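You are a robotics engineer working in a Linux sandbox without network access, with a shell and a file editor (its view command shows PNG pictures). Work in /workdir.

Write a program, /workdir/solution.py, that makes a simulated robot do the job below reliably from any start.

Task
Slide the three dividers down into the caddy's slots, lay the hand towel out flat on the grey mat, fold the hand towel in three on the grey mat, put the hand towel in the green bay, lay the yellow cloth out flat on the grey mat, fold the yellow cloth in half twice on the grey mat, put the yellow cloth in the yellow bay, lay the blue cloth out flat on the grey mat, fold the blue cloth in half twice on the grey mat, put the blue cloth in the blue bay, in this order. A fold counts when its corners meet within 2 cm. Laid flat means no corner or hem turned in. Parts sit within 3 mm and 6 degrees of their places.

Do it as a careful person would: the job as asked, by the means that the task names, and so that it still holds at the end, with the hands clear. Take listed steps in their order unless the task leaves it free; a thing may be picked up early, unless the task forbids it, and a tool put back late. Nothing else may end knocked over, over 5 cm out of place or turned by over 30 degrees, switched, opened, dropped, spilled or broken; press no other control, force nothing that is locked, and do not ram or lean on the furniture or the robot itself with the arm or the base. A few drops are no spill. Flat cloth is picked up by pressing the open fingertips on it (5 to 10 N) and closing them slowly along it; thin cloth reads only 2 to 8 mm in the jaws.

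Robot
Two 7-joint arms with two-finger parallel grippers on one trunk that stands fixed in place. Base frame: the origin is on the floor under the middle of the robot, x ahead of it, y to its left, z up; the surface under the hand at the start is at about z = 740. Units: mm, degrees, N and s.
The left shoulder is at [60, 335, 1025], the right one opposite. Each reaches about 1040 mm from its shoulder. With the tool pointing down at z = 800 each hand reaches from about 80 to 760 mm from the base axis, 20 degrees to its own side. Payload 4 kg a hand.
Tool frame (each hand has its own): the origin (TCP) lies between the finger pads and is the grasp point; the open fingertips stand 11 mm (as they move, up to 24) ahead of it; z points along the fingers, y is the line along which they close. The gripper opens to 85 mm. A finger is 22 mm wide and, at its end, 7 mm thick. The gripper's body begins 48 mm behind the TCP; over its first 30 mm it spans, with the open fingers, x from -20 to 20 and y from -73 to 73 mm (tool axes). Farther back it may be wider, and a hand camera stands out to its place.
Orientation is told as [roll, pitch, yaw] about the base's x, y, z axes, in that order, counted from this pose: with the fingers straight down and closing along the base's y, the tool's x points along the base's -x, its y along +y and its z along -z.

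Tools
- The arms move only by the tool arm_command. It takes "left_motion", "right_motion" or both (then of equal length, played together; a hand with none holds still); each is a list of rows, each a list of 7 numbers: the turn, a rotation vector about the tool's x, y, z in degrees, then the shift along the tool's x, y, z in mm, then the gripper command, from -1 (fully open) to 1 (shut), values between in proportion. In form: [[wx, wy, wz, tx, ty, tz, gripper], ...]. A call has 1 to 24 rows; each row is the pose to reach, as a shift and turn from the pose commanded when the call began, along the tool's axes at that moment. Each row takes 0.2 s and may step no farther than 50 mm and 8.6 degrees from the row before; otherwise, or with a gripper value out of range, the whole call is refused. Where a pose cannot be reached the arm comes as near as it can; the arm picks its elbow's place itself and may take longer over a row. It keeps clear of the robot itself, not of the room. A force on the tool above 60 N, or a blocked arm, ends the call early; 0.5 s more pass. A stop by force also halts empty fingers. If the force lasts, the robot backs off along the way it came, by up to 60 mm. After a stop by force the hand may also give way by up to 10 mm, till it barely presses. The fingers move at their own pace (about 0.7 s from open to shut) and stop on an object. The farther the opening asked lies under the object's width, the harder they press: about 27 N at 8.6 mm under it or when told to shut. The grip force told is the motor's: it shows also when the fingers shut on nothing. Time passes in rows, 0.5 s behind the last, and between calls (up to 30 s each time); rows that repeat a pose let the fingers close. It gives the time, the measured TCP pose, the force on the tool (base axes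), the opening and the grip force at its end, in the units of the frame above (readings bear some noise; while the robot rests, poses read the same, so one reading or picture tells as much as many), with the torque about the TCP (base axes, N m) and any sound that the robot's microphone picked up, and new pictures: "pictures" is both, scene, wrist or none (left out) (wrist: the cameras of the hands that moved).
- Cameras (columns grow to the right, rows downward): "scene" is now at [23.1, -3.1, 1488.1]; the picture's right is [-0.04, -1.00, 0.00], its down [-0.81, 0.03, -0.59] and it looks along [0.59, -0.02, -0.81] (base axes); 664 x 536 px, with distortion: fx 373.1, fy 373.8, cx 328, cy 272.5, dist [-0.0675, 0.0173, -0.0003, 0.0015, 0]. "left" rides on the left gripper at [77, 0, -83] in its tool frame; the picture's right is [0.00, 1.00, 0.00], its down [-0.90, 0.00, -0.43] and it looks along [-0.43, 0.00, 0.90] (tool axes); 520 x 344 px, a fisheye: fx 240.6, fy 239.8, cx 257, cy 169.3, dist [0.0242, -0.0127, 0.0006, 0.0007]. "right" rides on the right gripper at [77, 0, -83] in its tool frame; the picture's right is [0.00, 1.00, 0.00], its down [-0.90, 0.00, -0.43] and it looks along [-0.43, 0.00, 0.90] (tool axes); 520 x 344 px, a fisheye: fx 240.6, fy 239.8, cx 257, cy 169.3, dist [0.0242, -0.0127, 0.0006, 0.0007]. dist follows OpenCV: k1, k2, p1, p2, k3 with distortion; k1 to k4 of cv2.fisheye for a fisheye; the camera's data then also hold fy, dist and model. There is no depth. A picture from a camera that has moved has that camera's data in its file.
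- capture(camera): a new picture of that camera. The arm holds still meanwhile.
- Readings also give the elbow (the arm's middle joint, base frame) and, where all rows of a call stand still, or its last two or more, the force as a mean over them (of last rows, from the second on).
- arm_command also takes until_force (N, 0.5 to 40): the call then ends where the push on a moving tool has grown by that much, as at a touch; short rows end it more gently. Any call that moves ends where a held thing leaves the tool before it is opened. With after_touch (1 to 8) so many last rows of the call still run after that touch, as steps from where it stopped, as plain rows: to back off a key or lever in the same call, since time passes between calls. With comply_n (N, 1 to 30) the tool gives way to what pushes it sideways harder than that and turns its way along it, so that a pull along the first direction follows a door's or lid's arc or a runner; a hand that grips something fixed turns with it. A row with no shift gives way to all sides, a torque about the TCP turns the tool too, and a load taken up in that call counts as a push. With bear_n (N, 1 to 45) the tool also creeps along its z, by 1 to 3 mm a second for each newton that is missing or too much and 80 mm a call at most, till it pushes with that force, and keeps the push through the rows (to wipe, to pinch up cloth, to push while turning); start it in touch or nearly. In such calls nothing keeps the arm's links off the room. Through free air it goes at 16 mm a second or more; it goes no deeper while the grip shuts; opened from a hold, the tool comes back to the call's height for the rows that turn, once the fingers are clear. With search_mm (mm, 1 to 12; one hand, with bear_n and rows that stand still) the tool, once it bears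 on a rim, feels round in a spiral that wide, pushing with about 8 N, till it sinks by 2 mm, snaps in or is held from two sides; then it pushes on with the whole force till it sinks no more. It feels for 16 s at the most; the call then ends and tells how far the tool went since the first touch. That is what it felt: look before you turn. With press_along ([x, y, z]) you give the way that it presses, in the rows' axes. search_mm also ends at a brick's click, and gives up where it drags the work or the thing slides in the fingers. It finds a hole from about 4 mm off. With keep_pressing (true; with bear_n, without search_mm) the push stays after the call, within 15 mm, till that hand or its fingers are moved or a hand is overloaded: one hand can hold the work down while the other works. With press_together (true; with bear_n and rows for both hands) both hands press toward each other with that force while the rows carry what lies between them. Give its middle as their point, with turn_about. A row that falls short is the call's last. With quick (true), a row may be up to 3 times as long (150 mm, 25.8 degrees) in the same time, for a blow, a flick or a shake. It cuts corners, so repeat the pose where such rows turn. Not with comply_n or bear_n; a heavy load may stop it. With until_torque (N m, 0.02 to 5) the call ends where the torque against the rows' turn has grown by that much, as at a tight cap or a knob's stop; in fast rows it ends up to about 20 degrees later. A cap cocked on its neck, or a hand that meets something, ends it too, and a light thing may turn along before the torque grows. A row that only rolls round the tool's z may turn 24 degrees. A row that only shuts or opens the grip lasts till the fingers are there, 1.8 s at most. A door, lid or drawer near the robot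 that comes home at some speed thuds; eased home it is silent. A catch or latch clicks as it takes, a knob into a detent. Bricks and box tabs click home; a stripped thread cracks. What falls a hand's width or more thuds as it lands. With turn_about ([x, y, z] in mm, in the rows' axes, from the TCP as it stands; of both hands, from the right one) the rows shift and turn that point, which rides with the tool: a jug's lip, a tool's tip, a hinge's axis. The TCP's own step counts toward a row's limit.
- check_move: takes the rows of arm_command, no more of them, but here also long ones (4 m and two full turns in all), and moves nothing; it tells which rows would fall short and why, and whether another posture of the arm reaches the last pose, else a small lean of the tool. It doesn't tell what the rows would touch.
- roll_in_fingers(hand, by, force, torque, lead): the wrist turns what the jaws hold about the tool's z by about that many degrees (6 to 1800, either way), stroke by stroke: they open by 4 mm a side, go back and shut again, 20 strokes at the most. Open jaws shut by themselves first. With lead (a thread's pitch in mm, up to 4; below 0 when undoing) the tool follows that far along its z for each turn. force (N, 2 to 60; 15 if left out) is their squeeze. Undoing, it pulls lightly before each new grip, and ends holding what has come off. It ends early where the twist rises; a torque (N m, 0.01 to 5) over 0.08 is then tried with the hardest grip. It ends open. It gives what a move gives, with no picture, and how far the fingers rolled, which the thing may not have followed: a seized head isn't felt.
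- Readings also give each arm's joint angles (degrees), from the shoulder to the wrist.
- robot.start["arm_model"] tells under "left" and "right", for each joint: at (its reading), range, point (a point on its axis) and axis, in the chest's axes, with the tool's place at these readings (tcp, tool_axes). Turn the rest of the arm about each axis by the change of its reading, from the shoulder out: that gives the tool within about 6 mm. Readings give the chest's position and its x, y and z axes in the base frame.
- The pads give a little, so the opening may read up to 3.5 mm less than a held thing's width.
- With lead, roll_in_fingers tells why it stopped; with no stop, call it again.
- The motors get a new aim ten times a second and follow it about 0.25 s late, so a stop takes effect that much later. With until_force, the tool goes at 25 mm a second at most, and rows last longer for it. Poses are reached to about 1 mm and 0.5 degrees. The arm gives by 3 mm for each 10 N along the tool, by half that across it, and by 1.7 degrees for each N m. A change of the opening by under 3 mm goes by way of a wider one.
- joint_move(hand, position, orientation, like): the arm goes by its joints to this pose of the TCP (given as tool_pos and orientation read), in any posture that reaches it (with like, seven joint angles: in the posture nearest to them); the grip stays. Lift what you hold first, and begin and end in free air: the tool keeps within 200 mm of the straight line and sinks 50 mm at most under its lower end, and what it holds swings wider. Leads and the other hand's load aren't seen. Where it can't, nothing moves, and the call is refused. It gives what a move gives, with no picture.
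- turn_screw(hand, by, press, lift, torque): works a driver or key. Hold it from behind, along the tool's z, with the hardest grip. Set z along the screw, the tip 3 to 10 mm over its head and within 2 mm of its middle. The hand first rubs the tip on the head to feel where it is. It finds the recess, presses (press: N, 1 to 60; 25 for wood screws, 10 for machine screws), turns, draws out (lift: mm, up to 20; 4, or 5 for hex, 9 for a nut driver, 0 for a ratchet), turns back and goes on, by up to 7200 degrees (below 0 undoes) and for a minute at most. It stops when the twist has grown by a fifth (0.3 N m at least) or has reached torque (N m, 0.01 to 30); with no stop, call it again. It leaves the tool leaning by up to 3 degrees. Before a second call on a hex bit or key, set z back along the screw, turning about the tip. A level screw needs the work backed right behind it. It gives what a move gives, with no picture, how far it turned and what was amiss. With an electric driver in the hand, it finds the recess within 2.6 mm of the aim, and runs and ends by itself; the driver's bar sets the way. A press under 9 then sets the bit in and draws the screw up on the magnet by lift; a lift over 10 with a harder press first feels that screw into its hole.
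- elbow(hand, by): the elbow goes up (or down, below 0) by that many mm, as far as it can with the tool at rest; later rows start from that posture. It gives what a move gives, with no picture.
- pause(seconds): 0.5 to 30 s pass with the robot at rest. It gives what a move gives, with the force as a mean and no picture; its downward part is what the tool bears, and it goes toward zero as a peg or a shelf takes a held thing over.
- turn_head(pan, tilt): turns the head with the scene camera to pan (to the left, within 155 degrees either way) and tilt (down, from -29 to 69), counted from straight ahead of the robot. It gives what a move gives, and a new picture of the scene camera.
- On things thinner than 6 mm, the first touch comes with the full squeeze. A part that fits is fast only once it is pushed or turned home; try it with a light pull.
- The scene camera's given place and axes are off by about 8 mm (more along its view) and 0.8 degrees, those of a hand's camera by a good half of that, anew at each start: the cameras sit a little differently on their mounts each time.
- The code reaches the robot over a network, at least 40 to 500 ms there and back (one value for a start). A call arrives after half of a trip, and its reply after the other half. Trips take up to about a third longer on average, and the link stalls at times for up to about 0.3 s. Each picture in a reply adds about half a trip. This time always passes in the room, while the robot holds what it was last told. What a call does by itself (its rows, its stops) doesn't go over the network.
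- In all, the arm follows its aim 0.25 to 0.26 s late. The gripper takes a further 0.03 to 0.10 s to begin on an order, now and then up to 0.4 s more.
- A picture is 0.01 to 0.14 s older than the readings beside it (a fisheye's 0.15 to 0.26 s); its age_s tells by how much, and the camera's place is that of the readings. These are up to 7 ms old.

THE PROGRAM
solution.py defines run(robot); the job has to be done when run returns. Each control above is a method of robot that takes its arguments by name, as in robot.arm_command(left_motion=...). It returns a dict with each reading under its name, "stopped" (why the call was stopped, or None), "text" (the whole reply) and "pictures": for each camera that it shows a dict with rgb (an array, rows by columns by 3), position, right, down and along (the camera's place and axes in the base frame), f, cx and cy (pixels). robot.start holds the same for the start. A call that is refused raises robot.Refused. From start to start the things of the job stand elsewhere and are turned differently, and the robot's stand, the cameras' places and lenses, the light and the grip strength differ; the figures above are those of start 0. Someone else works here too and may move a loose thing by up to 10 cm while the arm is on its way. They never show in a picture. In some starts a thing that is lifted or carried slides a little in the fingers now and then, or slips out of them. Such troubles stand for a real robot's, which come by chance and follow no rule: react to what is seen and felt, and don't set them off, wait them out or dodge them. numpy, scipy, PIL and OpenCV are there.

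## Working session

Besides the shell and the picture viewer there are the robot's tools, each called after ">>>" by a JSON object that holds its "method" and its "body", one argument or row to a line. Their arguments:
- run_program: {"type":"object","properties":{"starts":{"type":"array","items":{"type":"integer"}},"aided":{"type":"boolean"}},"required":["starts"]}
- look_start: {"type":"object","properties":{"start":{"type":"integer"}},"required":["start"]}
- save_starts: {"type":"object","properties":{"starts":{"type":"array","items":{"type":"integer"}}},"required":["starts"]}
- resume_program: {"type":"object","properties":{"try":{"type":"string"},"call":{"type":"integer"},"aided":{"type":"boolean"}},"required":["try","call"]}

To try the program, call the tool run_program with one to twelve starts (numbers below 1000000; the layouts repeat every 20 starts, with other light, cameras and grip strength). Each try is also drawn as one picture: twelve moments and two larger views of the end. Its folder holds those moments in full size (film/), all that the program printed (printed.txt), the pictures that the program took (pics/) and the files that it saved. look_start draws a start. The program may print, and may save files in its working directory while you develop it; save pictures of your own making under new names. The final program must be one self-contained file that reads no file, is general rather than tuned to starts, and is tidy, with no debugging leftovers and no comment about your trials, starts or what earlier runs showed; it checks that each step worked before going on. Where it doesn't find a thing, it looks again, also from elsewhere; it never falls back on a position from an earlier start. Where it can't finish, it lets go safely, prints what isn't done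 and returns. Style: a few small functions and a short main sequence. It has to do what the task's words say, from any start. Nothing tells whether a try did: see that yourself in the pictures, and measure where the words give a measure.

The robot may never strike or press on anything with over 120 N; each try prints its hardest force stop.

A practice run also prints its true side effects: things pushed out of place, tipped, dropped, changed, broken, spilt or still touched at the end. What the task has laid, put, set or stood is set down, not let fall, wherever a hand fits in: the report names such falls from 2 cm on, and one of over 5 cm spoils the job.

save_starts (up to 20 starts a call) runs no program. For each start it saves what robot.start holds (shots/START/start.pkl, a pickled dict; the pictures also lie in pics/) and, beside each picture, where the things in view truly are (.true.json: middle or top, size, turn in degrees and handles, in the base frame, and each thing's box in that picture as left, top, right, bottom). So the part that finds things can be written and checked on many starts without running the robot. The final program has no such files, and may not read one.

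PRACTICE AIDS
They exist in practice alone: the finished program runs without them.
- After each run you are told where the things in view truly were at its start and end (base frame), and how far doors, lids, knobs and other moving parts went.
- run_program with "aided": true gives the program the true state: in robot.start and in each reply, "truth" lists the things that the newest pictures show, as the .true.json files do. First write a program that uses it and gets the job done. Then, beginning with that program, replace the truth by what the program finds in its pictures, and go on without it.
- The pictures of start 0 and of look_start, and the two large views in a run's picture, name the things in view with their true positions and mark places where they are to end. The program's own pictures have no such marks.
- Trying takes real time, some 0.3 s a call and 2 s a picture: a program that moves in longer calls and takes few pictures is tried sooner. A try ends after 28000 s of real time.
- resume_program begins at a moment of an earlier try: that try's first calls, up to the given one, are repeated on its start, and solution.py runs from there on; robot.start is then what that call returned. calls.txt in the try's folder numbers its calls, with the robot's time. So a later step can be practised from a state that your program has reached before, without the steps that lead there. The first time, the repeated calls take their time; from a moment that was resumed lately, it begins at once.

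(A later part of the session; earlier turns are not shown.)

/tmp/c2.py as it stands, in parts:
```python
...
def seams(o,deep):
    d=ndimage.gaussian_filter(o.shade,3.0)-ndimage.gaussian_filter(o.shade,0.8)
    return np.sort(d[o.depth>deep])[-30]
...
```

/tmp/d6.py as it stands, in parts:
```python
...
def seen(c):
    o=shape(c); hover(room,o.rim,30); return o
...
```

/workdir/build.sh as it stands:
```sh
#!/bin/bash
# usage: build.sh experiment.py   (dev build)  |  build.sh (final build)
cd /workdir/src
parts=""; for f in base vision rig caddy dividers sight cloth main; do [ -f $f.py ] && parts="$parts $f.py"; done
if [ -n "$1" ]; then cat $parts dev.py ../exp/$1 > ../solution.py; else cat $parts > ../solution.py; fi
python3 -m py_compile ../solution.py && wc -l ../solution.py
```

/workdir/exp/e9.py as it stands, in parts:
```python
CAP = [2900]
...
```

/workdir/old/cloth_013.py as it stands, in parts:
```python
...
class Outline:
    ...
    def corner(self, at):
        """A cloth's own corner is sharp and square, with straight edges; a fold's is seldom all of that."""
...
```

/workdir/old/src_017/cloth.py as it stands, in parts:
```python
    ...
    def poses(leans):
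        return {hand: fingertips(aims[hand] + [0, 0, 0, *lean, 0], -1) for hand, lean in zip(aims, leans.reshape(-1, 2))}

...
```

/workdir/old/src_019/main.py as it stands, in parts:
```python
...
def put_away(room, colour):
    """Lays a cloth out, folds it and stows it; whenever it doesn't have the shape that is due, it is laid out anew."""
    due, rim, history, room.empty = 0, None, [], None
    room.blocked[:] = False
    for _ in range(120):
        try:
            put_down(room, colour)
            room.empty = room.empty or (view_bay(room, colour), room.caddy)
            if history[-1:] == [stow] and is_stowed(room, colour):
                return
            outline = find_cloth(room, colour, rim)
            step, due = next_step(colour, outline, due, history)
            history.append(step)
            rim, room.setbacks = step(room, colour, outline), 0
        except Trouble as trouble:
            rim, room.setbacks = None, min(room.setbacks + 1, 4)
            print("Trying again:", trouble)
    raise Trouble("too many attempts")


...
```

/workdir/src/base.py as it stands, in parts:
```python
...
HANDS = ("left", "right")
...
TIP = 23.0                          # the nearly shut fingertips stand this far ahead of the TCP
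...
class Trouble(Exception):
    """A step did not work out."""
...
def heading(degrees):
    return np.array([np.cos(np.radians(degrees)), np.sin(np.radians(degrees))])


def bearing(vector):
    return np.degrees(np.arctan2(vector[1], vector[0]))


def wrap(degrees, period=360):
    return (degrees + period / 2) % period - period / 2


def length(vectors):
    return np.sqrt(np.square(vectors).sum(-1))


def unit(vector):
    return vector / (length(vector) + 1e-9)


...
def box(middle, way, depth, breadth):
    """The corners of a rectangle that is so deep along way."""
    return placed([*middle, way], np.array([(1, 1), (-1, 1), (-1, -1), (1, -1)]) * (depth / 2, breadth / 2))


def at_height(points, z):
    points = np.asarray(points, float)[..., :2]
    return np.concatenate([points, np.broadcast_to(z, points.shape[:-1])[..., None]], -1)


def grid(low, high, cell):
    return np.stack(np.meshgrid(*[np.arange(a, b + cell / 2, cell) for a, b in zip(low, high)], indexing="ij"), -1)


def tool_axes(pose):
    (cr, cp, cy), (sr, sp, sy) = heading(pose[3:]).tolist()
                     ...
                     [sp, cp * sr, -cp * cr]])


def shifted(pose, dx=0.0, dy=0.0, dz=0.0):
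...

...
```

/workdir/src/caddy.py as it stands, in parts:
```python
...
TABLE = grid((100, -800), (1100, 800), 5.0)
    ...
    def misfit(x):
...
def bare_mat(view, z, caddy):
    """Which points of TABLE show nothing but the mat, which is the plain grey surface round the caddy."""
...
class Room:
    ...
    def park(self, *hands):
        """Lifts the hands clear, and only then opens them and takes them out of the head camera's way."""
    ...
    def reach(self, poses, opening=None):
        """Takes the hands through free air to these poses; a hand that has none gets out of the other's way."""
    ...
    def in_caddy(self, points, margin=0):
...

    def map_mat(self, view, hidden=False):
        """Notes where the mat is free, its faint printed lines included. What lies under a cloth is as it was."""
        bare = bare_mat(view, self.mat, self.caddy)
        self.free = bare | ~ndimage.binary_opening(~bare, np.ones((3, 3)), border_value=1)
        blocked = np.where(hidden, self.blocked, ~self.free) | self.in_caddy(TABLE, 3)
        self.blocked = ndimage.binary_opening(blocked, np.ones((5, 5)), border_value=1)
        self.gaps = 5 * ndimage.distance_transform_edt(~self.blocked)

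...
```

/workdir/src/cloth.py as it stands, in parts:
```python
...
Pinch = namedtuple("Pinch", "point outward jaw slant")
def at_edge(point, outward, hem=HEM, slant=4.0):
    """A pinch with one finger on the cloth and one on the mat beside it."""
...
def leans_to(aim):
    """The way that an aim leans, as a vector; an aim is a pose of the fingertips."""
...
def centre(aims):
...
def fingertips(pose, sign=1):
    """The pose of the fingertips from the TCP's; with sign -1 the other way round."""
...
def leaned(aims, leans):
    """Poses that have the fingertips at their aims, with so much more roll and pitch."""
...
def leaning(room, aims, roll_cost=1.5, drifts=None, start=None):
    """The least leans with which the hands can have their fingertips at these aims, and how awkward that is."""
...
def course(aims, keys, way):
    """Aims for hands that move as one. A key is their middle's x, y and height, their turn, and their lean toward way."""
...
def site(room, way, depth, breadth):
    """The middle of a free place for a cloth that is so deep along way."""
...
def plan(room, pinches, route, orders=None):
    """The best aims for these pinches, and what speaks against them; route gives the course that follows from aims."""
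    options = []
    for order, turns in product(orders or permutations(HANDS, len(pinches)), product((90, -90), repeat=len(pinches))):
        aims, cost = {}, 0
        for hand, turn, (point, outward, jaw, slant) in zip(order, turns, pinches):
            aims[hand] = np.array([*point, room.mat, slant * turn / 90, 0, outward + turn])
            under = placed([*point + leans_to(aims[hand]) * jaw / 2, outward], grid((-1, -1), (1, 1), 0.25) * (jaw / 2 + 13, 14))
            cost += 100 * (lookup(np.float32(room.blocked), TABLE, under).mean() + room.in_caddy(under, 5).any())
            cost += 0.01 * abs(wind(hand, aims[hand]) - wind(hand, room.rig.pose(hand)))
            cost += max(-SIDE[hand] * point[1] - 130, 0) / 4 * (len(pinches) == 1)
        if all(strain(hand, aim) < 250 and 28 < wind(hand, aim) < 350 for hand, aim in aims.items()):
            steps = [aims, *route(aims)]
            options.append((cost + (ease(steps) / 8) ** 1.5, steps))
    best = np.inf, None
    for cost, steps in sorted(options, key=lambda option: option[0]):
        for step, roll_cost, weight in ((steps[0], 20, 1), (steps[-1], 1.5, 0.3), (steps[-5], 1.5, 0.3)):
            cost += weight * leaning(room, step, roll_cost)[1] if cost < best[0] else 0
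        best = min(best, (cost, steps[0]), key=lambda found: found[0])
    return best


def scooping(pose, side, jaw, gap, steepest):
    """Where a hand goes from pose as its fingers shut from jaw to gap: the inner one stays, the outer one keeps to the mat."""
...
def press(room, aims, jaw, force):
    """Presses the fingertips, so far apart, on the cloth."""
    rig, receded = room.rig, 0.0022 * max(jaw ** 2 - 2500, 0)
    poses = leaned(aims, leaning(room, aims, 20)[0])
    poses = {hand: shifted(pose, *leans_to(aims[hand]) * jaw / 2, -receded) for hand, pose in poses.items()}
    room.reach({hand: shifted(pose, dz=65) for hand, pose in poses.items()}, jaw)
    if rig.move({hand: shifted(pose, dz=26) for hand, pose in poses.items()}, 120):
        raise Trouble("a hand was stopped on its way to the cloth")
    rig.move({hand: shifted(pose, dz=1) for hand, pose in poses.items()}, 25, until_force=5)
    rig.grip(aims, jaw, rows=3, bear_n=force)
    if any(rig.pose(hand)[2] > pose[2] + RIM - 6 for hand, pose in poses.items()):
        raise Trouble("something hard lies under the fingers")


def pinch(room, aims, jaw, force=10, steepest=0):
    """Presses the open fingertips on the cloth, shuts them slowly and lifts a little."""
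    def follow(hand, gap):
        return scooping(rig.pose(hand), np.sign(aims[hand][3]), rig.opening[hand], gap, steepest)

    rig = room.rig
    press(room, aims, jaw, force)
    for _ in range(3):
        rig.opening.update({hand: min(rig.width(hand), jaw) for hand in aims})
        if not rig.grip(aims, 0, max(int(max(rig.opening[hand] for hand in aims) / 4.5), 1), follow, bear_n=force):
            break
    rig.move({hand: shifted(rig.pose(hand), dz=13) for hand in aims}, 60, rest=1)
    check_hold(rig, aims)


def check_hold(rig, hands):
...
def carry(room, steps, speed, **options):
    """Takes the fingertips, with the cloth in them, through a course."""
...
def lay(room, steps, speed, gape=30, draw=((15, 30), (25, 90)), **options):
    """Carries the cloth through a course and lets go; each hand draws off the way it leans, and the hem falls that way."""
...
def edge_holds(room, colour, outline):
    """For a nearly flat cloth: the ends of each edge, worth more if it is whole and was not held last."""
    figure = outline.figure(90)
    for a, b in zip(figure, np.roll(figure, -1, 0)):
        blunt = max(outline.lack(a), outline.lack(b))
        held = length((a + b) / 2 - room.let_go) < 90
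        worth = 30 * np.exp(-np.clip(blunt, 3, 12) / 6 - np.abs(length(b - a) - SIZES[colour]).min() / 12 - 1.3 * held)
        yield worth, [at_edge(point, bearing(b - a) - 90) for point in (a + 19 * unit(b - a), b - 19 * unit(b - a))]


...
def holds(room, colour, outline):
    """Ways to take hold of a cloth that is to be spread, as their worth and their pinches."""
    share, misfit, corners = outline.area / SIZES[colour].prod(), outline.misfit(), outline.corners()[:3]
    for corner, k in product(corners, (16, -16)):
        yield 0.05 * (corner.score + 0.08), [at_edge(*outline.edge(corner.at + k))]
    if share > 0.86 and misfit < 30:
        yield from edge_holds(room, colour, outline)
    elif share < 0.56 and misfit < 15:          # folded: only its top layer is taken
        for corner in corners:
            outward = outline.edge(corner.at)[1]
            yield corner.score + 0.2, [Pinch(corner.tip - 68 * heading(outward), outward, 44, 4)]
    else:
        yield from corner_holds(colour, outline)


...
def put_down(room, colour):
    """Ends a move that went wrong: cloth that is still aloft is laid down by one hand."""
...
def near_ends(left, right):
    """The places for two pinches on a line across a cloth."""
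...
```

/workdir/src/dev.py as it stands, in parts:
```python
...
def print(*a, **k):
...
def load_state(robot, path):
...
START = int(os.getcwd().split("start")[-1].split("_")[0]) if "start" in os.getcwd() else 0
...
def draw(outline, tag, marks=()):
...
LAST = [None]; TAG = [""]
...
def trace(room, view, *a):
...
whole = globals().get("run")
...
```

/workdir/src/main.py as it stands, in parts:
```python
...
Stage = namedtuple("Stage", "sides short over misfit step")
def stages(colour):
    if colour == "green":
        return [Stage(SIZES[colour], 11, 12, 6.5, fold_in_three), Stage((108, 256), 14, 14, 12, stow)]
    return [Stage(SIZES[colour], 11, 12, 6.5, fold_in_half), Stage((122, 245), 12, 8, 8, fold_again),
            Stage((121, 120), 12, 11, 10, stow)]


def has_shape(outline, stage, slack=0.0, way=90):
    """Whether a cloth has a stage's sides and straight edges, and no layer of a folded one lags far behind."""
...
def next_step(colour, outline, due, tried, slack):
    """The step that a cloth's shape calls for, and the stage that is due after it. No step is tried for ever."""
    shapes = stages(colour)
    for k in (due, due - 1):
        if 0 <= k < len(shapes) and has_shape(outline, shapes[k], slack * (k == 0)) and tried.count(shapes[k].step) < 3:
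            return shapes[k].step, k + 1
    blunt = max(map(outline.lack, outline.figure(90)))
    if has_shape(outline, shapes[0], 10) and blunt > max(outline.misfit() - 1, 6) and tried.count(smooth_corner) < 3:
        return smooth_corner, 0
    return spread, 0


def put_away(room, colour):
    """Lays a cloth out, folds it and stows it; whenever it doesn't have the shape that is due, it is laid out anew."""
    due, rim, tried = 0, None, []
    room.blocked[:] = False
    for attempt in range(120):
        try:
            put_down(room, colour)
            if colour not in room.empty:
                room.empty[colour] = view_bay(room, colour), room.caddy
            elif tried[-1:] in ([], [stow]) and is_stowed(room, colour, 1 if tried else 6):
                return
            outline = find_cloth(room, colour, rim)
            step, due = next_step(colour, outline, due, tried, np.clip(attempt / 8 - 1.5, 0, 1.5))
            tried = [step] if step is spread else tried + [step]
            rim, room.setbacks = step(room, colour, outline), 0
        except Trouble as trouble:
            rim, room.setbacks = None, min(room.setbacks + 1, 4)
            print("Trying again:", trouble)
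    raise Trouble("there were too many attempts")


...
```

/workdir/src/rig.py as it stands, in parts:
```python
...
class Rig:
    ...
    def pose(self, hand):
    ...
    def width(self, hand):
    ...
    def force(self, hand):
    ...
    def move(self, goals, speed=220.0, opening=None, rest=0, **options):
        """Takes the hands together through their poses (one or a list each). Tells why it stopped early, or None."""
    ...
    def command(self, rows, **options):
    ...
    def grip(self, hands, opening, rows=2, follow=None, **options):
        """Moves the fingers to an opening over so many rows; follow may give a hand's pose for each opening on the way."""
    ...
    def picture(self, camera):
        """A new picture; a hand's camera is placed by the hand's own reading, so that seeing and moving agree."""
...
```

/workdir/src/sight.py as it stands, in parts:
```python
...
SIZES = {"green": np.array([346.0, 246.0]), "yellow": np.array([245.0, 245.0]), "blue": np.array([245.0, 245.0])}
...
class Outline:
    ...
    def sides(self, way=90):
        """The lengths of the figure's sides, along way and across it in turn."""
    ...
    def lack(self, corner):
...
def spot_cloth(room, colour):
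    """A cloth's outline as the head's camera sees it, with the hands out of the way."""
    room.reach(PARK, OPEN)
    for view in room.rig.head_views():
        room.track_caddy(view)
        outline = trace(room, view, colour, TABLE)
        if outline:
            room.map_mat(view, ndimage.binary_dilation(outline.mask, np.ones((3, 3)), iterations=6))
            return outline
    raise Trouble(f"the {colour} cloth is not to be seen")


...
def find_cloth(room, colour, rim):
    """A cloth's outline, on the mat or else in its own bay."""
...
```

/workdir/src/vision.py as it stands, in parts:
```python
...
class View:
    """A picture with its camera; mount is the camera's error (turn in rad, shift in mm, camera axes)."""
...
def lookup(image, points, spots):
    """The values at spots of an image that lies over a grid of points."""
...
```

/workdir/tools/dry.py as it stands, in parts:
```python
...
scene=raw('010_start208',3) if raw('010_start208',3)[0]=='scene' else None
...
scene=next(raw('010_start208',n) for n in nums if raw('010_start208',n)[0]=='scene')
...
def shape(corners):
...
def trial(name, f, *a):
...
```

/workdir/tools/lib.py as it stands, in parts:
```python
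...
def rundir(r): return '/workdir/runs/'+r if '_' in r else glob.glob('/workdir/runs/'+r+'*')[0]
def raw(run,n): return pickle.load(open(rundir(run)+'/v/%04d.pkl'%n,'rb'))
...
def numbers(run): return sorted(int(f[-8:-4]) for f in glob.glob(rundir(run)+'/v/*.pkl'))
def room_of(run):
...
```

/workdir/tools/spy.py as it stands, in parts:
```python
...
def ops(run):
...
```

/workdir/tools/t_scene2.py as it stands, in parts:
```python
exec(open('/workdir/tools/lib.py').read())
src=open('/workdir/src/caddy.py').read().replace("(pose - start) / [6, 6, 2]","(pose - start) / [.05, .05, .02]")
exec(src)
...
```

```bash
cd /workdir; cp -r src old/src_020
python3 - <<'E'
import re
def sub(path, a, b):
    s=open(path).read(); assert s.count(a)==1, (path, a, s.count(a)); open(path,'w').write(s.replace(a,b))
# A, B
sub('src/main.py','''        return [Stage(SIZES[colour], 11, 12, 6.5, fold_in_three), Stage((108, 256), 14, 14, 12, stow)]
    return [Stage(SIZES[colour], 11, 12, 6.5, fold_in_half), Stage((122, 245), 12, 8, 8, fold_again),''',
'''        return [Stage(SIZES[colour], 11, 12, 8, fold_in_three), Stage((108, 256), 14, 14, 12, stow)]
    return [Stage(SIZES[colour], 11, 12, 8, fold_in_half), Stage((122, 245), 12, 8, 14, fold_again),''')
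sub('src/main.py','''    if has_shape(outline, shapes[0], 10) and blunt > max(outline.misfit() - 1, 6) and tried.count(smooth_corner) < 3:''',
'''    if has_shape(outline, shapes[0], 8.5) and blunt > max(outline.misfit() - 1, 6) and smooth_corner not in tried:''')
sub('src/main.py','''    due, rim, tried = 0, None, []
''','''    due, rim, tried, near_misses = 0, None, [], 0
''')
sub('src/main.py','''    for attempt in range(120):''','''    for _ in range(120):''')
sub('src/main.py','''            step, due = next_step(colour, outline, due, tried, np.clip(attempt / 8 - 1.5, 0, 1.5))
''','''            step, due = next_step(colour, outline, due, tried, np.clip((near_misses - 3) / 2, 0, 10))
            near_misses = max(near_misses, 8) if due else near_misses + (outline.area > 0.93 * SIZES[colour].prod())
''')
# C
sub('src/cloth.py','''    """For a nearly flat cloth: the ends of each edge, worth more if it is whole and was not held last."""
    figure = outline.figure(90)
    for a, b in zip(figure, np.roll(figure, -1, 0)):
        blunt = max(outline.lack(a), outline.lack(b))
        held = length((a + b) / 2 - room.let_go) < 90
        worth = 30 * np.exp(-np.clip(blunt, 3, 12) / 6 - np.abs(length(b - a) - SIZES[colour]).min() / 12 - 1.3 * held)
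''','''    """For a nearly flat cloth: the ends of each edge, worth more if it is whole.

    The edge that was held last is best left to hang out, unless a hem is turned in: then the opposite one is.
    """
    figure, tucked = outline.figure(90), outline.area < 0.94 * SIZES[colour].prod() and outline.misfit() < 16
    for a, b in zip(figure, np.roll(figure, -1, 0)):
        blunt = max(outline.lack(a), outline.lack(b))
        to_hang = unit((a + b) / 2 - outline.middle) @ unit(room.let_go - outline.middle) * (-1 if tucked else 1) > 0.7
        worth = 30 * np.exp(-np.clip(blunt, 3, 12) / 6 - np.abs(length(b - a) - SIZES[colour]).min() / 12 - (1.3 + tucked) * to_hang)
''')
sub('src/cloth.py','''[Pinch(corner.tip - 68 * heading(outward), outward, 44, 4)]''','''[Pinch(corner.tip - 52 * heading(outward), outward, 50, 0)]''')
# D
sub('src/cloth.py','''cost += 100 * (lookup(''','''cost += 250 * (lookup(''')
sub('src/cloth.py','''    if rig.move({hand: shifted(pose, dz=26) for hand, pose in poses.items()}, 120):
''','''    stopped = rig.move({hand: shifted(pose, dz=26) for hand, pose in poses.items()}, 120)
    if stopped or any(rig.force(hand)[2] > 6 for hand in aims):
''')
sub('src/cloth.py','''            break
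    rig.move({hand: shifted(rig.pose(hand), dz=13)''','''            break
    if max(map(rig.width, aims)) > 35:
        raise Trouble("something hard lies between the fingers")
    rig.move({hand: shifted(rig.pose(hand), dz=13)''')
sub('src/caddy.py','''    def map_mat(self, view, hidden=False):
        """Notes where the mat is free, its faint printed lines included. What lies under a cloth is as it was."""
        bare = bare_mat(view, self.mat, self.caddy)
        self.free = bare | ~ndimage.binary_opening(~bare, np.ones((3, 3)), border_value=1)
        blocked = np.where(hidden, self.blocked, ~self.free) | self.in_caddy(TABLE, 3)
        self.blocked = ndimage.binary_opening(blocked, np.ones((5, 5)), border_value=1)
''','''    def map_mat(self, view, cloth=np.zeros(TABLE.shape[:2], bool)):
        """Notes where the mat is free, its faint printed lines included. What lies under a cloth and its shadow is as it was."""
        bare, square = bare_mat(view, self.mat, self.caddy), np.ones((3, 3))
        self.free = bare | ~ndimage.binary_opening(~bare, square, border_value=1)
        cloth, shadow = (ndimage.binary_dilation(cloth, square, steps) for steps in (1, 6))
        blocked = np.where(shadow, self.blocked, ~self.free) | self.in_caddy(TABLE, 3)
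        blocked = ndimage.binary_opening(blocked, square, 2, border_value=1)
        self.blocked = blocked | ndimage.binary_dilation(blocked & ~shadow, square, 5, ~self.free & ~cloth)
''')
sub('src/sight.py','''room.map_mat(view, ndimage.binary_dilation(outline.mask, np.ones((3, 3)), iterations=6))''','''room.map_mat(view, outline.mask)''')
E
grep -n "map_mat" src/*.py; cat tools/lib.py
python3 - <<'E'
import sys; sys.path.insert(0,'/workdir/tools')
from spy import *
import re
# misfit of the near-flat states whose re-lay gave ~82%
for s,n,col,tag,aims,S,before,nxt in ops('020'):
    if tag=='sp A':
        b=re.search(r'misfit ([\d.]+) share ([\d.]+)',before); a=re.search(r'misfit ([\d.]+) share ([\d.]+)',nxt)
        if a and float(b[2])<0.955: print(s,n,col[0],b[1],b[2],'->',a[1],a[2],end=' | ')
E
```

```text
src/caddy.py:180:    def map_mat(self, view, cloth=np.zeros(TABLE.shape[:2], bool)):
src/caddy.py:236:        self.map_mat(self.rig.look("scene"))
src/dividers.py:108:    room.map_mat(view)
src/sight.py:124:            room.map_mat(view, outline.mask)
import glob, pickle, os
for f in ['base','vision','rig','caddy','dividers','sight','cloth']:
    if os.path.exists(f'/workdir/src/{f}.py'): exec(open(f'/workdir/src/{f}.py').read())
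np.set_printoptions(suppress=True,precision=1,linewidth=200)
def rundir(r): return '/workdir/runs/'+r if '_' in r else glob.glob('/workdir/runs/'+r+'*')[0]
def raw(run,n): return pickle.load(open(rundir(run)+'/v/%04d.pkl'%n,'rb'))
def load(run,n):
    cam,p,m,*_=raw(run,n); return View(p,m)
def numbers(run): return sorted(int(f[-8:-4]) for f in glob.glob(rundir(run)+'/v/*.pkl'))
def room_of(run):
    d, mounts, seats, opening = pickle.load(open(rundir(run)+'/state_survey.pkl','rb'))
    room = Room(None); room.__dict__.update(d); return room
513 153 g 20.9 0.88 -> 41.4 0.411 | 513 295 g 6.3 0.909 -> 7.3 0.837 | 513 323 g 4.5 0.915 -> 9.0 0.834 | 513 350 g 4.8 0.921 -> 6.6 0.839 | 513 376 g 4.4 0.925 -> 8.2 0.837 | 513 405 g 4.6 0.924 -> 8.9 0.833 | 513 435 g 4.3 0.924 -> 6.5 0.979 | 514 191 g 5.7 0.919 -> 8.2 0.827 | 514 401 y 5.5 0.897 -> 5.1 0.828 | 514 527 y 17.3 0.945 -> 6.2 0.971 | 514 616 y 17.2 0.95 -> 9.6 0.988 | 514 1127 y 10.6 0.935 -> 9.1 0.824 | 515 264 g 5.2 0.923 -> 7.8 0.835 | 515 528 y 9.4 0.946 -> 14.1 0.925 | 515 543 y 14.1 0.925 -> 9.9 0.999 | 516 503 y 14.7 0.869 -> 4.8 0.99 | 516 793 y 29.6 0.9 -> 21.3 0.933 | 516 810 y 21.3 0.933 -> 6.8 0.976 | 516 1019 y 10.7 0.929 -> 9.6 0.971 | 517 164 g 8.8 0.904 -> 5.6 0.979 | 517 420 b 26.9 0.877 -> 6.2 0.972 | 517 990 b 23.5 0.912 -> 14.2 0.978 | 518 269 y 7.8 0.885 -> 13.9 0.812 | 518 302 y 8.3 0.908 -> 9.5 0.967 | 518 911 y 16.7 0.873 -> 4.5 0.876 | 518 928 y 4.5 0.876 -> 2.0 0.811 | 518 961 y 3.9 0.902 -> 5.4 0.816 | 518 996 y 5.6 0.902 -> 4.6 0.817 | 518 1028 y 4.9 0.905 -> 4.6 0.819 | 519 362 y 5.2 0.927 -> 4.7 0.991 | 520 290 y 10.2 0.898 -> 14.3 0.82 | 520 357 y 9.7 0.895 -> 9.2 0.82 | 520 390 y 9.3 0.908 -> 10.0 0.825 | 520 422 y 10.0 0.906 -> 11.0 0.821 | 520 487 y 9.7 0.915 -> 7.5 0.828 | 520 517 y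 11.6 0.913 -> 6.8 0.819 | 520 897 y 18.0 0.94 -> 6.4 0.95 | 521 322 y 4.3 0.895 -> 4.7 0.817 | 521 352 y 2.8 0.907 -> 3.1 0.823 | 521 509 y 14.2 0.905 -> 6.8 0.986 | 521 755 y 14.3 0.909 -> 4.6 0.826 | 521 933 y 12.1 0.88 -> 16.1 0.814 | 522 443 b 12.3 0.925 -> 8.1 0.984 | 522 669 b 11.4 0.896 -> 6.9 0.806 | 522 854 b 18.0 0.944 -> 17.4 0.96 | 523 299 y 8.7 0.945 -> 9.9 0.974 | 523 340 y 8.8 0.947 -> 10.5 0.967 | 523 372 y 8.4 0.953 -> 10.1 0.974 | 523 404 y 8.1 0.951 -> 6.7 0.936 | 523 420 y 6.7 0.936 -> 13.5 0.926 | 523 435 y 13.5 0.926 -> 17.0 0.916 | 523 451 y 17.0 0.916 -> 14.5 0.899 | 523 466 y 14.5 0.899 -> 8.5 0.819 | 523 521 y 17.4 0.944 -> 17.3 0.951 | 523 538 y 17.3 0.951 -> 19.7 0.953 | 523 555 y 19.7 0.953 -> 18.4 0.96 | 523 586 y 20.2 0.942 -> 13.4 0.961 | 523 644 y 15.5 0.931 -> 17.4 0.911 | 523 660 y 17.4 0.911 -> 16.4 0.841 | 523 709 y 14.5 0.864 -> 15.3 0.968 | 523 884 y 18.6 0.895 -> 17.2 0.894 | 523 901 y 17.2 0.894 -> 18.9 0.801 | 523 935 y 18.1 0.948 -> 16.6 0.948 | 523 951 y 16.6 0.948 -> 15.0 0.864 | 523 970 y 15.0 0.864 -> 16.8 0.798 | 524 479 y 16.5 0.879 -> 6.8 0.958 | 524 671 b 8.4 0.927 -> 3.2 0.835 | 524 897 b 27.6 0.905 -> 12.9 0.839 | 524 1084 b 8.5 0.901 -> 8.4 0.973 | 
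```

```bash
cd /workdir; sed -i 's/prod() and outline.misfit() < 16/prod() and outline.misfit() < 19/' src/cloth.py
cat > exp/e10.py <<'E'
import glob
RNG = np.random.default_rng(START + 21); CAP = [1350]; PENDING = [None]
class TimeUp(Exception): pass
def bandit(names, file):
    lines = [l.split() for f in glob.glob(os.getcwd().split("_start")[0] + "_start*/" + file) for l in open(f)]
    def sample(name):
        results = [int(l[1]) for l in lines if len(l) == 2 and l[0] == name]
        return RNG.beta(1.5 + 0.5 * sum(results), 1 + 0.6 * (len(results) - sum(results)))
    return max(names, key=sample)
_view_cloth = view_cloth
def view_cloth(room, colour, rim=None, lowest=320):
    if _clock[0] > CAP[0] + 110 or _clock[0] > CAP[0] and not TAG[0].startswith(("F", "S")): raise TimeUp
    o = _view_cloth(room, colour, rim, 230 if TAG[0].startswith(("F2", "S")) else lowest)
    print("SEEN", colour, "after", TAG[0], o.sides(), "misfit", round(o.misfit(), 1), "share", round(o.area / SIZES[colour].prod(), 3), "at", o.middle.round(),
          "seams %.3f" % o.seams(), "lacks", [round(o.lack(c)) for c in o.figure(90)])
    if PENDING[0]:
        good = has_shape(o, stages(colour)[-1], 1)
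        print("RESULT", PENDING[0], int(good), SHOTS)
        with open("stack.txt", "a") as f: f.write("%s %d\n" % (PENDING[0], good))
    TAG[0], PENDING[0] = "-", None
    return o
SHOTS = {}
def shoot(room, hands, name):
    for hand in hands:
        room.rig.picture(hand); SHOTS[name + hand[0]] = _n[0]
def load(rig, hand):
    force, pose = np.array(rig.last[hand + "_contact_force"]), rig.pose(hand)
    return np.array([force, rig.last[hand + "_wrist_torque"] - np.cross(0.021 * tool_axes(pose)[:, 2], force)])
def centre_of_pressure(rig, hand, free, outward):
    force, torque = load(rig, hand) - free
    return 1000 * torque @ np.cross([*heading(outward), 0], (0, 0, 1)) / max(force[2], 4)
#            hands, hem, thickness, level?
VARIANTS = {"P": (2, 44, 2.0, False), "B": (2, 44, 2.0, True), "L": (2, 56, 2.0, True), "M": (1, 44, 2.5, True), "D": (0, 58, 2.5, True)}
def stack_pinch(room, aims, jaw, outward, level, force=10):
    rig = room.rig
    if LAST[0]: draw(LAST[0], TAG[0], aims.values())
    receded = 0.0022 * max(jaw ** 2 - 2500, 0)
    poses = leaned(aims, leaning(room, aims, 20)[0])
    poses = {hand: shifted(pose, *leans_to(aims[hand]) * jaw / 2, -receded) for hand, pose in poses.items()}
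    room.reach({hand: shifted(pose, dz=65) for hand, pose in poses.items()}, jaw)
    if rig.move({hand: shifted(pose, dz=26) for hand, pose in poses.items()}, 120, rest=1):
        raise Trouble("a hand was stopped on its way to the cloth")
    free = {hand: load(rig, hand) for hand in aims}
    cop = lambda: {hand: round(centre_of_pressure(rig, hand, free[hand], outward)) for hand in aims}
    def note(name): print("COP", name, cop(), {h[0]: (round(abs(rig.pose(h)[3]), 1), round(rig.pose(h)[4]), round(rig.force(h)[2], 1), rig.width(h), round(fingertips(rig.pose(h))[2] - room.mat, 1)) for h in aims})
    rig.move({hand: shifted(pose, dz=1) for hand, pose in poses.items()}, 25, until_force=5)
    rig.grip(aims, jaw, rows=3, bear_n=force); note("pressed")
    for _ in range(7 * level):
        low = [hand for hand, at in cop().items() if at < -0.3 * jaw]
        if not low: break
        rows = {}
        for hand in aims:
            side, pose = np.sign(aims[hand][3]), rig.pose(hand)
            rolled = pose + [0, 0, 0, 0.8 * side * (hand in low), 0, 0]
            tip = lambda p: p[:3] + tool_axes(p) @ (0, side * jaw / 2, TIP - 4)
            rows[hand] = rig.rows(hand, [shifted(rolled, *tip(pose) - tip(rolled))] * 3)
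        rig.command(rows, bear_n=force); note("levelled")
    shoot(room, list(aims)[:1], "a")
    follow = lambda hand, gap: scooping(rig.pose(hand), np.sign(aims[hand][3]), rig.opening[hand], gap, 21)
    PENDING[0] = TAG[0][2:]
    rig.grip(aims, 24, int((jaw - 24) / 4.5), follow, bear_n=force); note("half")
    shoot(room, aims, "b")
    for _ in range(3):
        rig.opening.update({hand: min(rig.width(hand), jaw) for hand in aims})
        if not rig.grip(aims, 0, max(int(max(rig.opening[hand] for hand in aims) / 4.5), 1), follow, bear_n=force):
            break
    note("shut")
    rig.move({hand: shifted(rig.pose(hand), dz=13) for hand in aims}, 60, rest=1)
    print("PINCH", TAG[0], {h: (a[[0, 1, 3, 5]].round().tolist(), room.rig.width(h)) for h, a in aims.items()})
    shoot(room, aims, "c")
    check_hold(rig, aims)
def stow(room, colour, outline, name=None):
    def route(aims):
        back, turn = centre(aims) - 25 * heading(outward), wrap(way - outward)
        keys = [(*target + ahead * heading(way), height, turn, 28) for ahead, height in path]
        return course(aims, [(*back, 0.5 * depth, 0, 10), (*back, depth + 35, 0, 10), *keys], way)
    name = name or bandit(list(VARIANTS), "stack.txt"); TAG[0] = "S " + name; SHOTS.clear()
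    count, hem, thickness, level = VARIANTS[name]
    target, way = site(room, 90, 122, 150) + (0, 30), 7
    rear_left, rear_right, front_right, front_left = outline.figure(7)
    along, depth = unit(front_left - front_right), length(front_left + front_right - rear_left - rear_right) / 2
    outward, ends = bearing(along) - 90, near_ends(front_left, front_right)
    if count == 1: ends = [(front_left + front_right) / 2]
    if count == 0: ends, outward, way, depth = [front_right], outward - 45, way - 45, length(front_right - rear_left)
    last = depth / 2 - hem + 13
    path = [(-11 - depth / 2, depth + 35)] * 3 + [(-11 - depth / 2 + k * (last + 11 + depth / 2), 18 + (depth - 24) * (1 - k ** 1.15)) for k in (0, 0.3, 0.55, 0.8, 1)]
    pinches = [at_edge(end, outward, hem, np.degrees(thickness / (hem + 8))) for end in ends]
    cost, aims = plan(room, pinches, route, [HANDS] if count == 2 else None)
    if cost > 30:
        raise Trouble("the cloth lies awkwardly")
    stack_pinch(room, aims, hem + 8, outward, level)
    steps = route(aims)
    carry(room, steps[:-5], 130)
    shoot(room, [*aims, "scene"], "d"); print("HANGING", [room.rig.width(h) for h in aims], [room.rig.force(h) for h in aims])
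    lay(room, steps[-5:], 25, 34, until_force=10)
    return box(target, 0, 135, 135)
def tagged(name, tag):
    f = globals()[name]
    def g(room, colour, outline, *a, **k):
        if TAG[0] == "-" or tag == "fetch":
            TAG[0] = tag(colour, outline) if callable(tag) else tag
            if tag == "R s": draw(outline, "R")
        return f(room, colour, outline, *a, **k)
    globals()[name] = g
tagged("fold_in_half", "F1"); tagged("fold_again", "F2"); tagged("fetch", "fetch"); tagged("smooth_corner", "R s")
tagged("spread", lambda c, o: "sp A" if o.area / SIZES[c].prod() > 0.86 and o.misfit() < 30 else "spread")
_pinch2 = pinch
def pinch(room, aims, *a, **k):
    _pinch2(room, aims, *a, **k)
    if TAG[0] == "F2": shoot(room, aims, "f"); print("F2SHOT")
def dev(robot):
    room = load_state(robot, "/workdir/runs/020_start%d/state_survey.pkl" % START)
    room.park(*HANDS)
    colour = "yellow" if START % 2 else "blue"
    due, rim, tried = 0, None, []
    room.blocked[:] = False
    try:
        for _ in range(200):
            try:
                put_down(room, colour)
                outline = find_cloth(room, colour, rim)
                step, due = next_step(colour, outline, due, tried, 5)
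                tried = [step] if step in (spread, stow) else tried + [step]
                rim, room.setbacks = step(room, colour, outline), 0
            except Trouble as trouble:
                rim, room.setbacks = None, min(room.setbacks + 1, 4)
                print("Trying again:", trouble)
    except TimeUp:
        print("time up")
E
./build.sh e10.py
cat > /tmp/d11.py <<'E'
exec(open('/tmp/d6.py').read().split('for dx')[0])
room.caddy=np.array([442,-165,0],float); room.map_mat(View(scene[1])); room.blocked[(TABLE[...,0]<575)&(TABLE[...,0]>255)&(TABLE[...,1]>-60)&(TABLE[...,1]<500)]=False; room.blocked|=room.in_caddy(TABLE,3)
for n in VARIANTS: trial('stow '+n,stow,room,'blue',seen(box((405,175),7,122,122)),n)
E
python3 tools/dry.py /tmp/d11.py 2>&1 | tail -30; grep -n "COP\|PINCH" /tmp/dry_start208/log.txt | head; grep -n "torque" runs/020_start513/calls.txt | head -2; python3 -c "
import pickle,glob
s=pickle.load(open(glob.glob('/workdir/shots/*/start.pkl')[0],'rb')); print([k for k in s])"
```

```text
2052 ../solution.py
   route -7 33 34 conn conn [[443.0, 223.0, 828.0, -2.0, -12.0, 277.0], [454.0, 129.0, 828.0, 2.0, -12.0, -263.0]] drift [[1.0, 15.0, 0.0], [-22.0, 26.0, -0.0]] end -7
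     end   [('l', [439.0, 232.0, 779.0, -27.0, -13.0, -83.0], -86), ('r', [451.0, 138.0, 779.0, 27.0, -13.0, 97.0], -109)]
stow P (array([338., 112.]), array([472., 248.])) overlap -4 robot s 35 cpu 0.8
   route -7 0 34 conn conn [[449.0, 272.0, 876.0, -27.0, -13.0, -83.0], [473.0, 131.0, 872.0, 27.0, -13.0, 104.0]] drift [[-1.0, 8.0, 0.0], [-3.0, 4.0, 8.0]] end -229
   route -7 33 34 conn conn [[443.0, 223.0, 828.0, -2.0, -12.0, -83.0], [454.0, 129.0, 828.0, 2.0, -12.0, -263.0]] drift [[0.0, 10.0, 0.0], [-38.0, 43.0, -5.0]] end -7
     end   [('l', [439.0, 232.0, 779.0, -27.0, -13.0, -83.0], -85), ('r', [451.0, 138.0, 779.0, 27.0, -13.0, 97.0], -107)]
stow B (array([338., 112.]), array([472., 248.])) overlap -4 robot s 35 cpu 0.6
   route -7 0 34 conn conn [[449.0, 272.0, 876.0, -27.0, -13.0, -83.0], [473.0, 131.0, 872.0, 27.0, -13.0, 104.0]] drift [[-1.0, 2.0, 1.0], [-8.0, 12.0, 6.0]] end -229
   route -7 33 34 conn conn [[437.0, 222.0, 825.0, -2.0, -12.0, -83.0], [448.0, 129.0, 825.0, 2.0, -12.0, -263.0]] drift [[-0.0, 6.0, 1.0], [-54.0, 61.0, -12.0]] end -7
     end   [('l', [428.0, 230.0, 779.0, -27.0, -13.0, -83.0], -83), ('r', [439.0, 137.0, 779.0, 27.0, -13.0, 97.0], -108)]
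stow L (array([338., 112.]), array([472., 248.])) overlap -3 robot s 37 cpu 0.6
   route -7 0 34 conn conn [[438.0, 271.0, 876.0, -27.0, -13.0, -83.0], [461.0, 129.0, 872.0, 27.0, -13.0, 104.0]] drift [[-1.0, -4.0, 1.0], [-4.0, 6.0, 5.0]] end -229
     end   [('l', [445.0, 185.0, 779.0, -28.0, 0.0, -83.0], -107)]
stow M (array([338., 112.]), array([472., 248.])) overlap -99 robot s 30 cpu 0.2
     end   [('l', [446.0, 148.0, 779.0, -28.0, 0.0, -128.0], -88)]
stow D (array([338., 112.]), array([472., 248.])) overlap -99 robot s 33 cpu 0.2
1:[8 25s r1] COP pressed {'left': 0, 'right': 0} {'l': (np.float64(2.2), -12, np.float64(0.2), np.float64(52.00000000000001), np.float64(0.6)), 'r': (np.float64(2.2), -12, np.float64(0.4), np.float64(52.00000000000001), np.float64(0.6))}
2:[9 27s r1] COP half {'left': 0, 'right': 0} {'l': (np.float64(4.8), -12, np.float64(0.2), np.float64(24.0), np.float64(0.9)), 'r': (np.float64(4.8), -12, np.float64(0.4), np.float64(24.0), np.float64(0.9))}
3:[10 29s r1] COP shut {'left': 0, 'right': 1} {'l': (np.float64(21.0), -12, np.float64(0.2), 5.5, np.float64(2.0)), 'r': (np.float64(21.0), -12, np.float64(0.4), 5.5, np.float64(2.0))}
4:[11 30s r1] PINCH S P {'left': ([417.0, 215.0, -2.0, -83.0], 5.5), 'right': ([427.0, 131.0, 2.0, 97.0], 5.5)}
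6:[23 68s r2] COP pressed {'left': 0, 'right': 0} {'l': (np.float64(2.2), -12, np.float64(0.2), np.float64(52.00000000000001), np.float64(0.6)), 'r': (np.float64(2.2), -12, np.float64(0.4), np.float64(52.00000000000001), np.float64(0.6))}
7:[24 70s r2] COP half {'left': 0, 'right': 0} {'l': (np.float64(4.8), -12, np.float64(0.2), np.float64(24.0), np.float64(0.9)), 'r': (np.float64(4.8), -12, np.float64(0.4), np.float64(24.0), np.float64(0.9))}
8:[25 72s r2] COP shut {'left': 0, 'right': 1} {'l': (np.float64(21.0), -12, np.float64(0.2), 5.5, np.float64(2.0)), 'r': (np.float64(21.0), -12, np.float64(0.4), 5.5, np.float64(2.0))}
9:[26 74s r2] PINCH S B {'left': ([417.0, 215.0, -2.0, -83.0], 5.5), 'right': ([427.0, 131.0, 2.0, 97.0], 5.5)}
11:[39 114s r3] COP pressed {'left': 0, 'right': 0} {'l': (np.float64(1.8), -12, np.float64(0.2), np.float64(64.0), np.float64(-2.5)), 'r': (np.float64(1.8), -12, np.float64(0.4), np.float64(64.0), np.float64(-2.5))}
12:[40 116s r3] COP half {'left': 0, 'right': 0} {'l': (np.float64(4.8), -12, np.float64(0.2), np.float64(24.0), np.float64(-2.1)), 'r': (np.float64(4.8), -12, np.float64(0.4), np.float64(24.0), np.float64(-2.1))}
['stopped', 'text', 'clock', 'left_tool_pos', 'left_orientation', 'left_contact_force', 'left_wrist_torque', 'left_width', 'left_grasp_force', 'left_joint angles', 'left_elbow', 'right_tool_pos', 'right_orientation', 'right_contact_force', 'right_wrist_torque', 'right_width', 'right_grasp_force', 'right_joint angles', 'right_elbow', 'chest position', 'chest axes', 'head pan, tilt', 'pictures', 'arm_model']
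```

```bash
cd /workdir; cat > /tmp/h1.py <<'E'
exec(open('/workdir/tools/lib.py').read())
import re
tiles=[]
for st,col in ((516,'yellow'),(513,'yellow'),(517,'blue'),(523,'yellow'),(514,'green'),(514,'blue')):
    run='020_start%d'%st; room=room_of(run)
    L=open(rundir(run)+'/log.txt').read()
    m=re.search(r'\[(\d+) .*SEEN '+col,L) or re.search(r'\[(\d+) .*SEEN green',L)
    n=max(k for k in numbers(run) if k<int(m[1]) and raw(run,k)[0]=='scene')
    v=load(run,n); room.blocked[:]=False
    o=trace(room,v,col,TABLE); room.map_mat(v,o.mask)
    im=v.sample(v.rgb,at_height(grid((100,-800),(1100,800),2.5),room.mat)).copy()
    b=cv2.resize(np.uint8(room.blocked),im.shape[1::-1],interpolation=cv2.INTER_NEAREST)
    im[cv2.morphologyEx(b,cv2.MORPH_GRADIENT,np.ones((2,2)))>0]=(255,0,0)
    tiles.append(im[80:340,30:430][::-1,::-1])
cv2.imwrite('/workdir/view/m.png',np.vstack([np.hstack(tiles[:3]),np.hstack(tiles[3:])])[...,::-1])
E
python3 /tmp/h1.py
```

```text
(no output)
```

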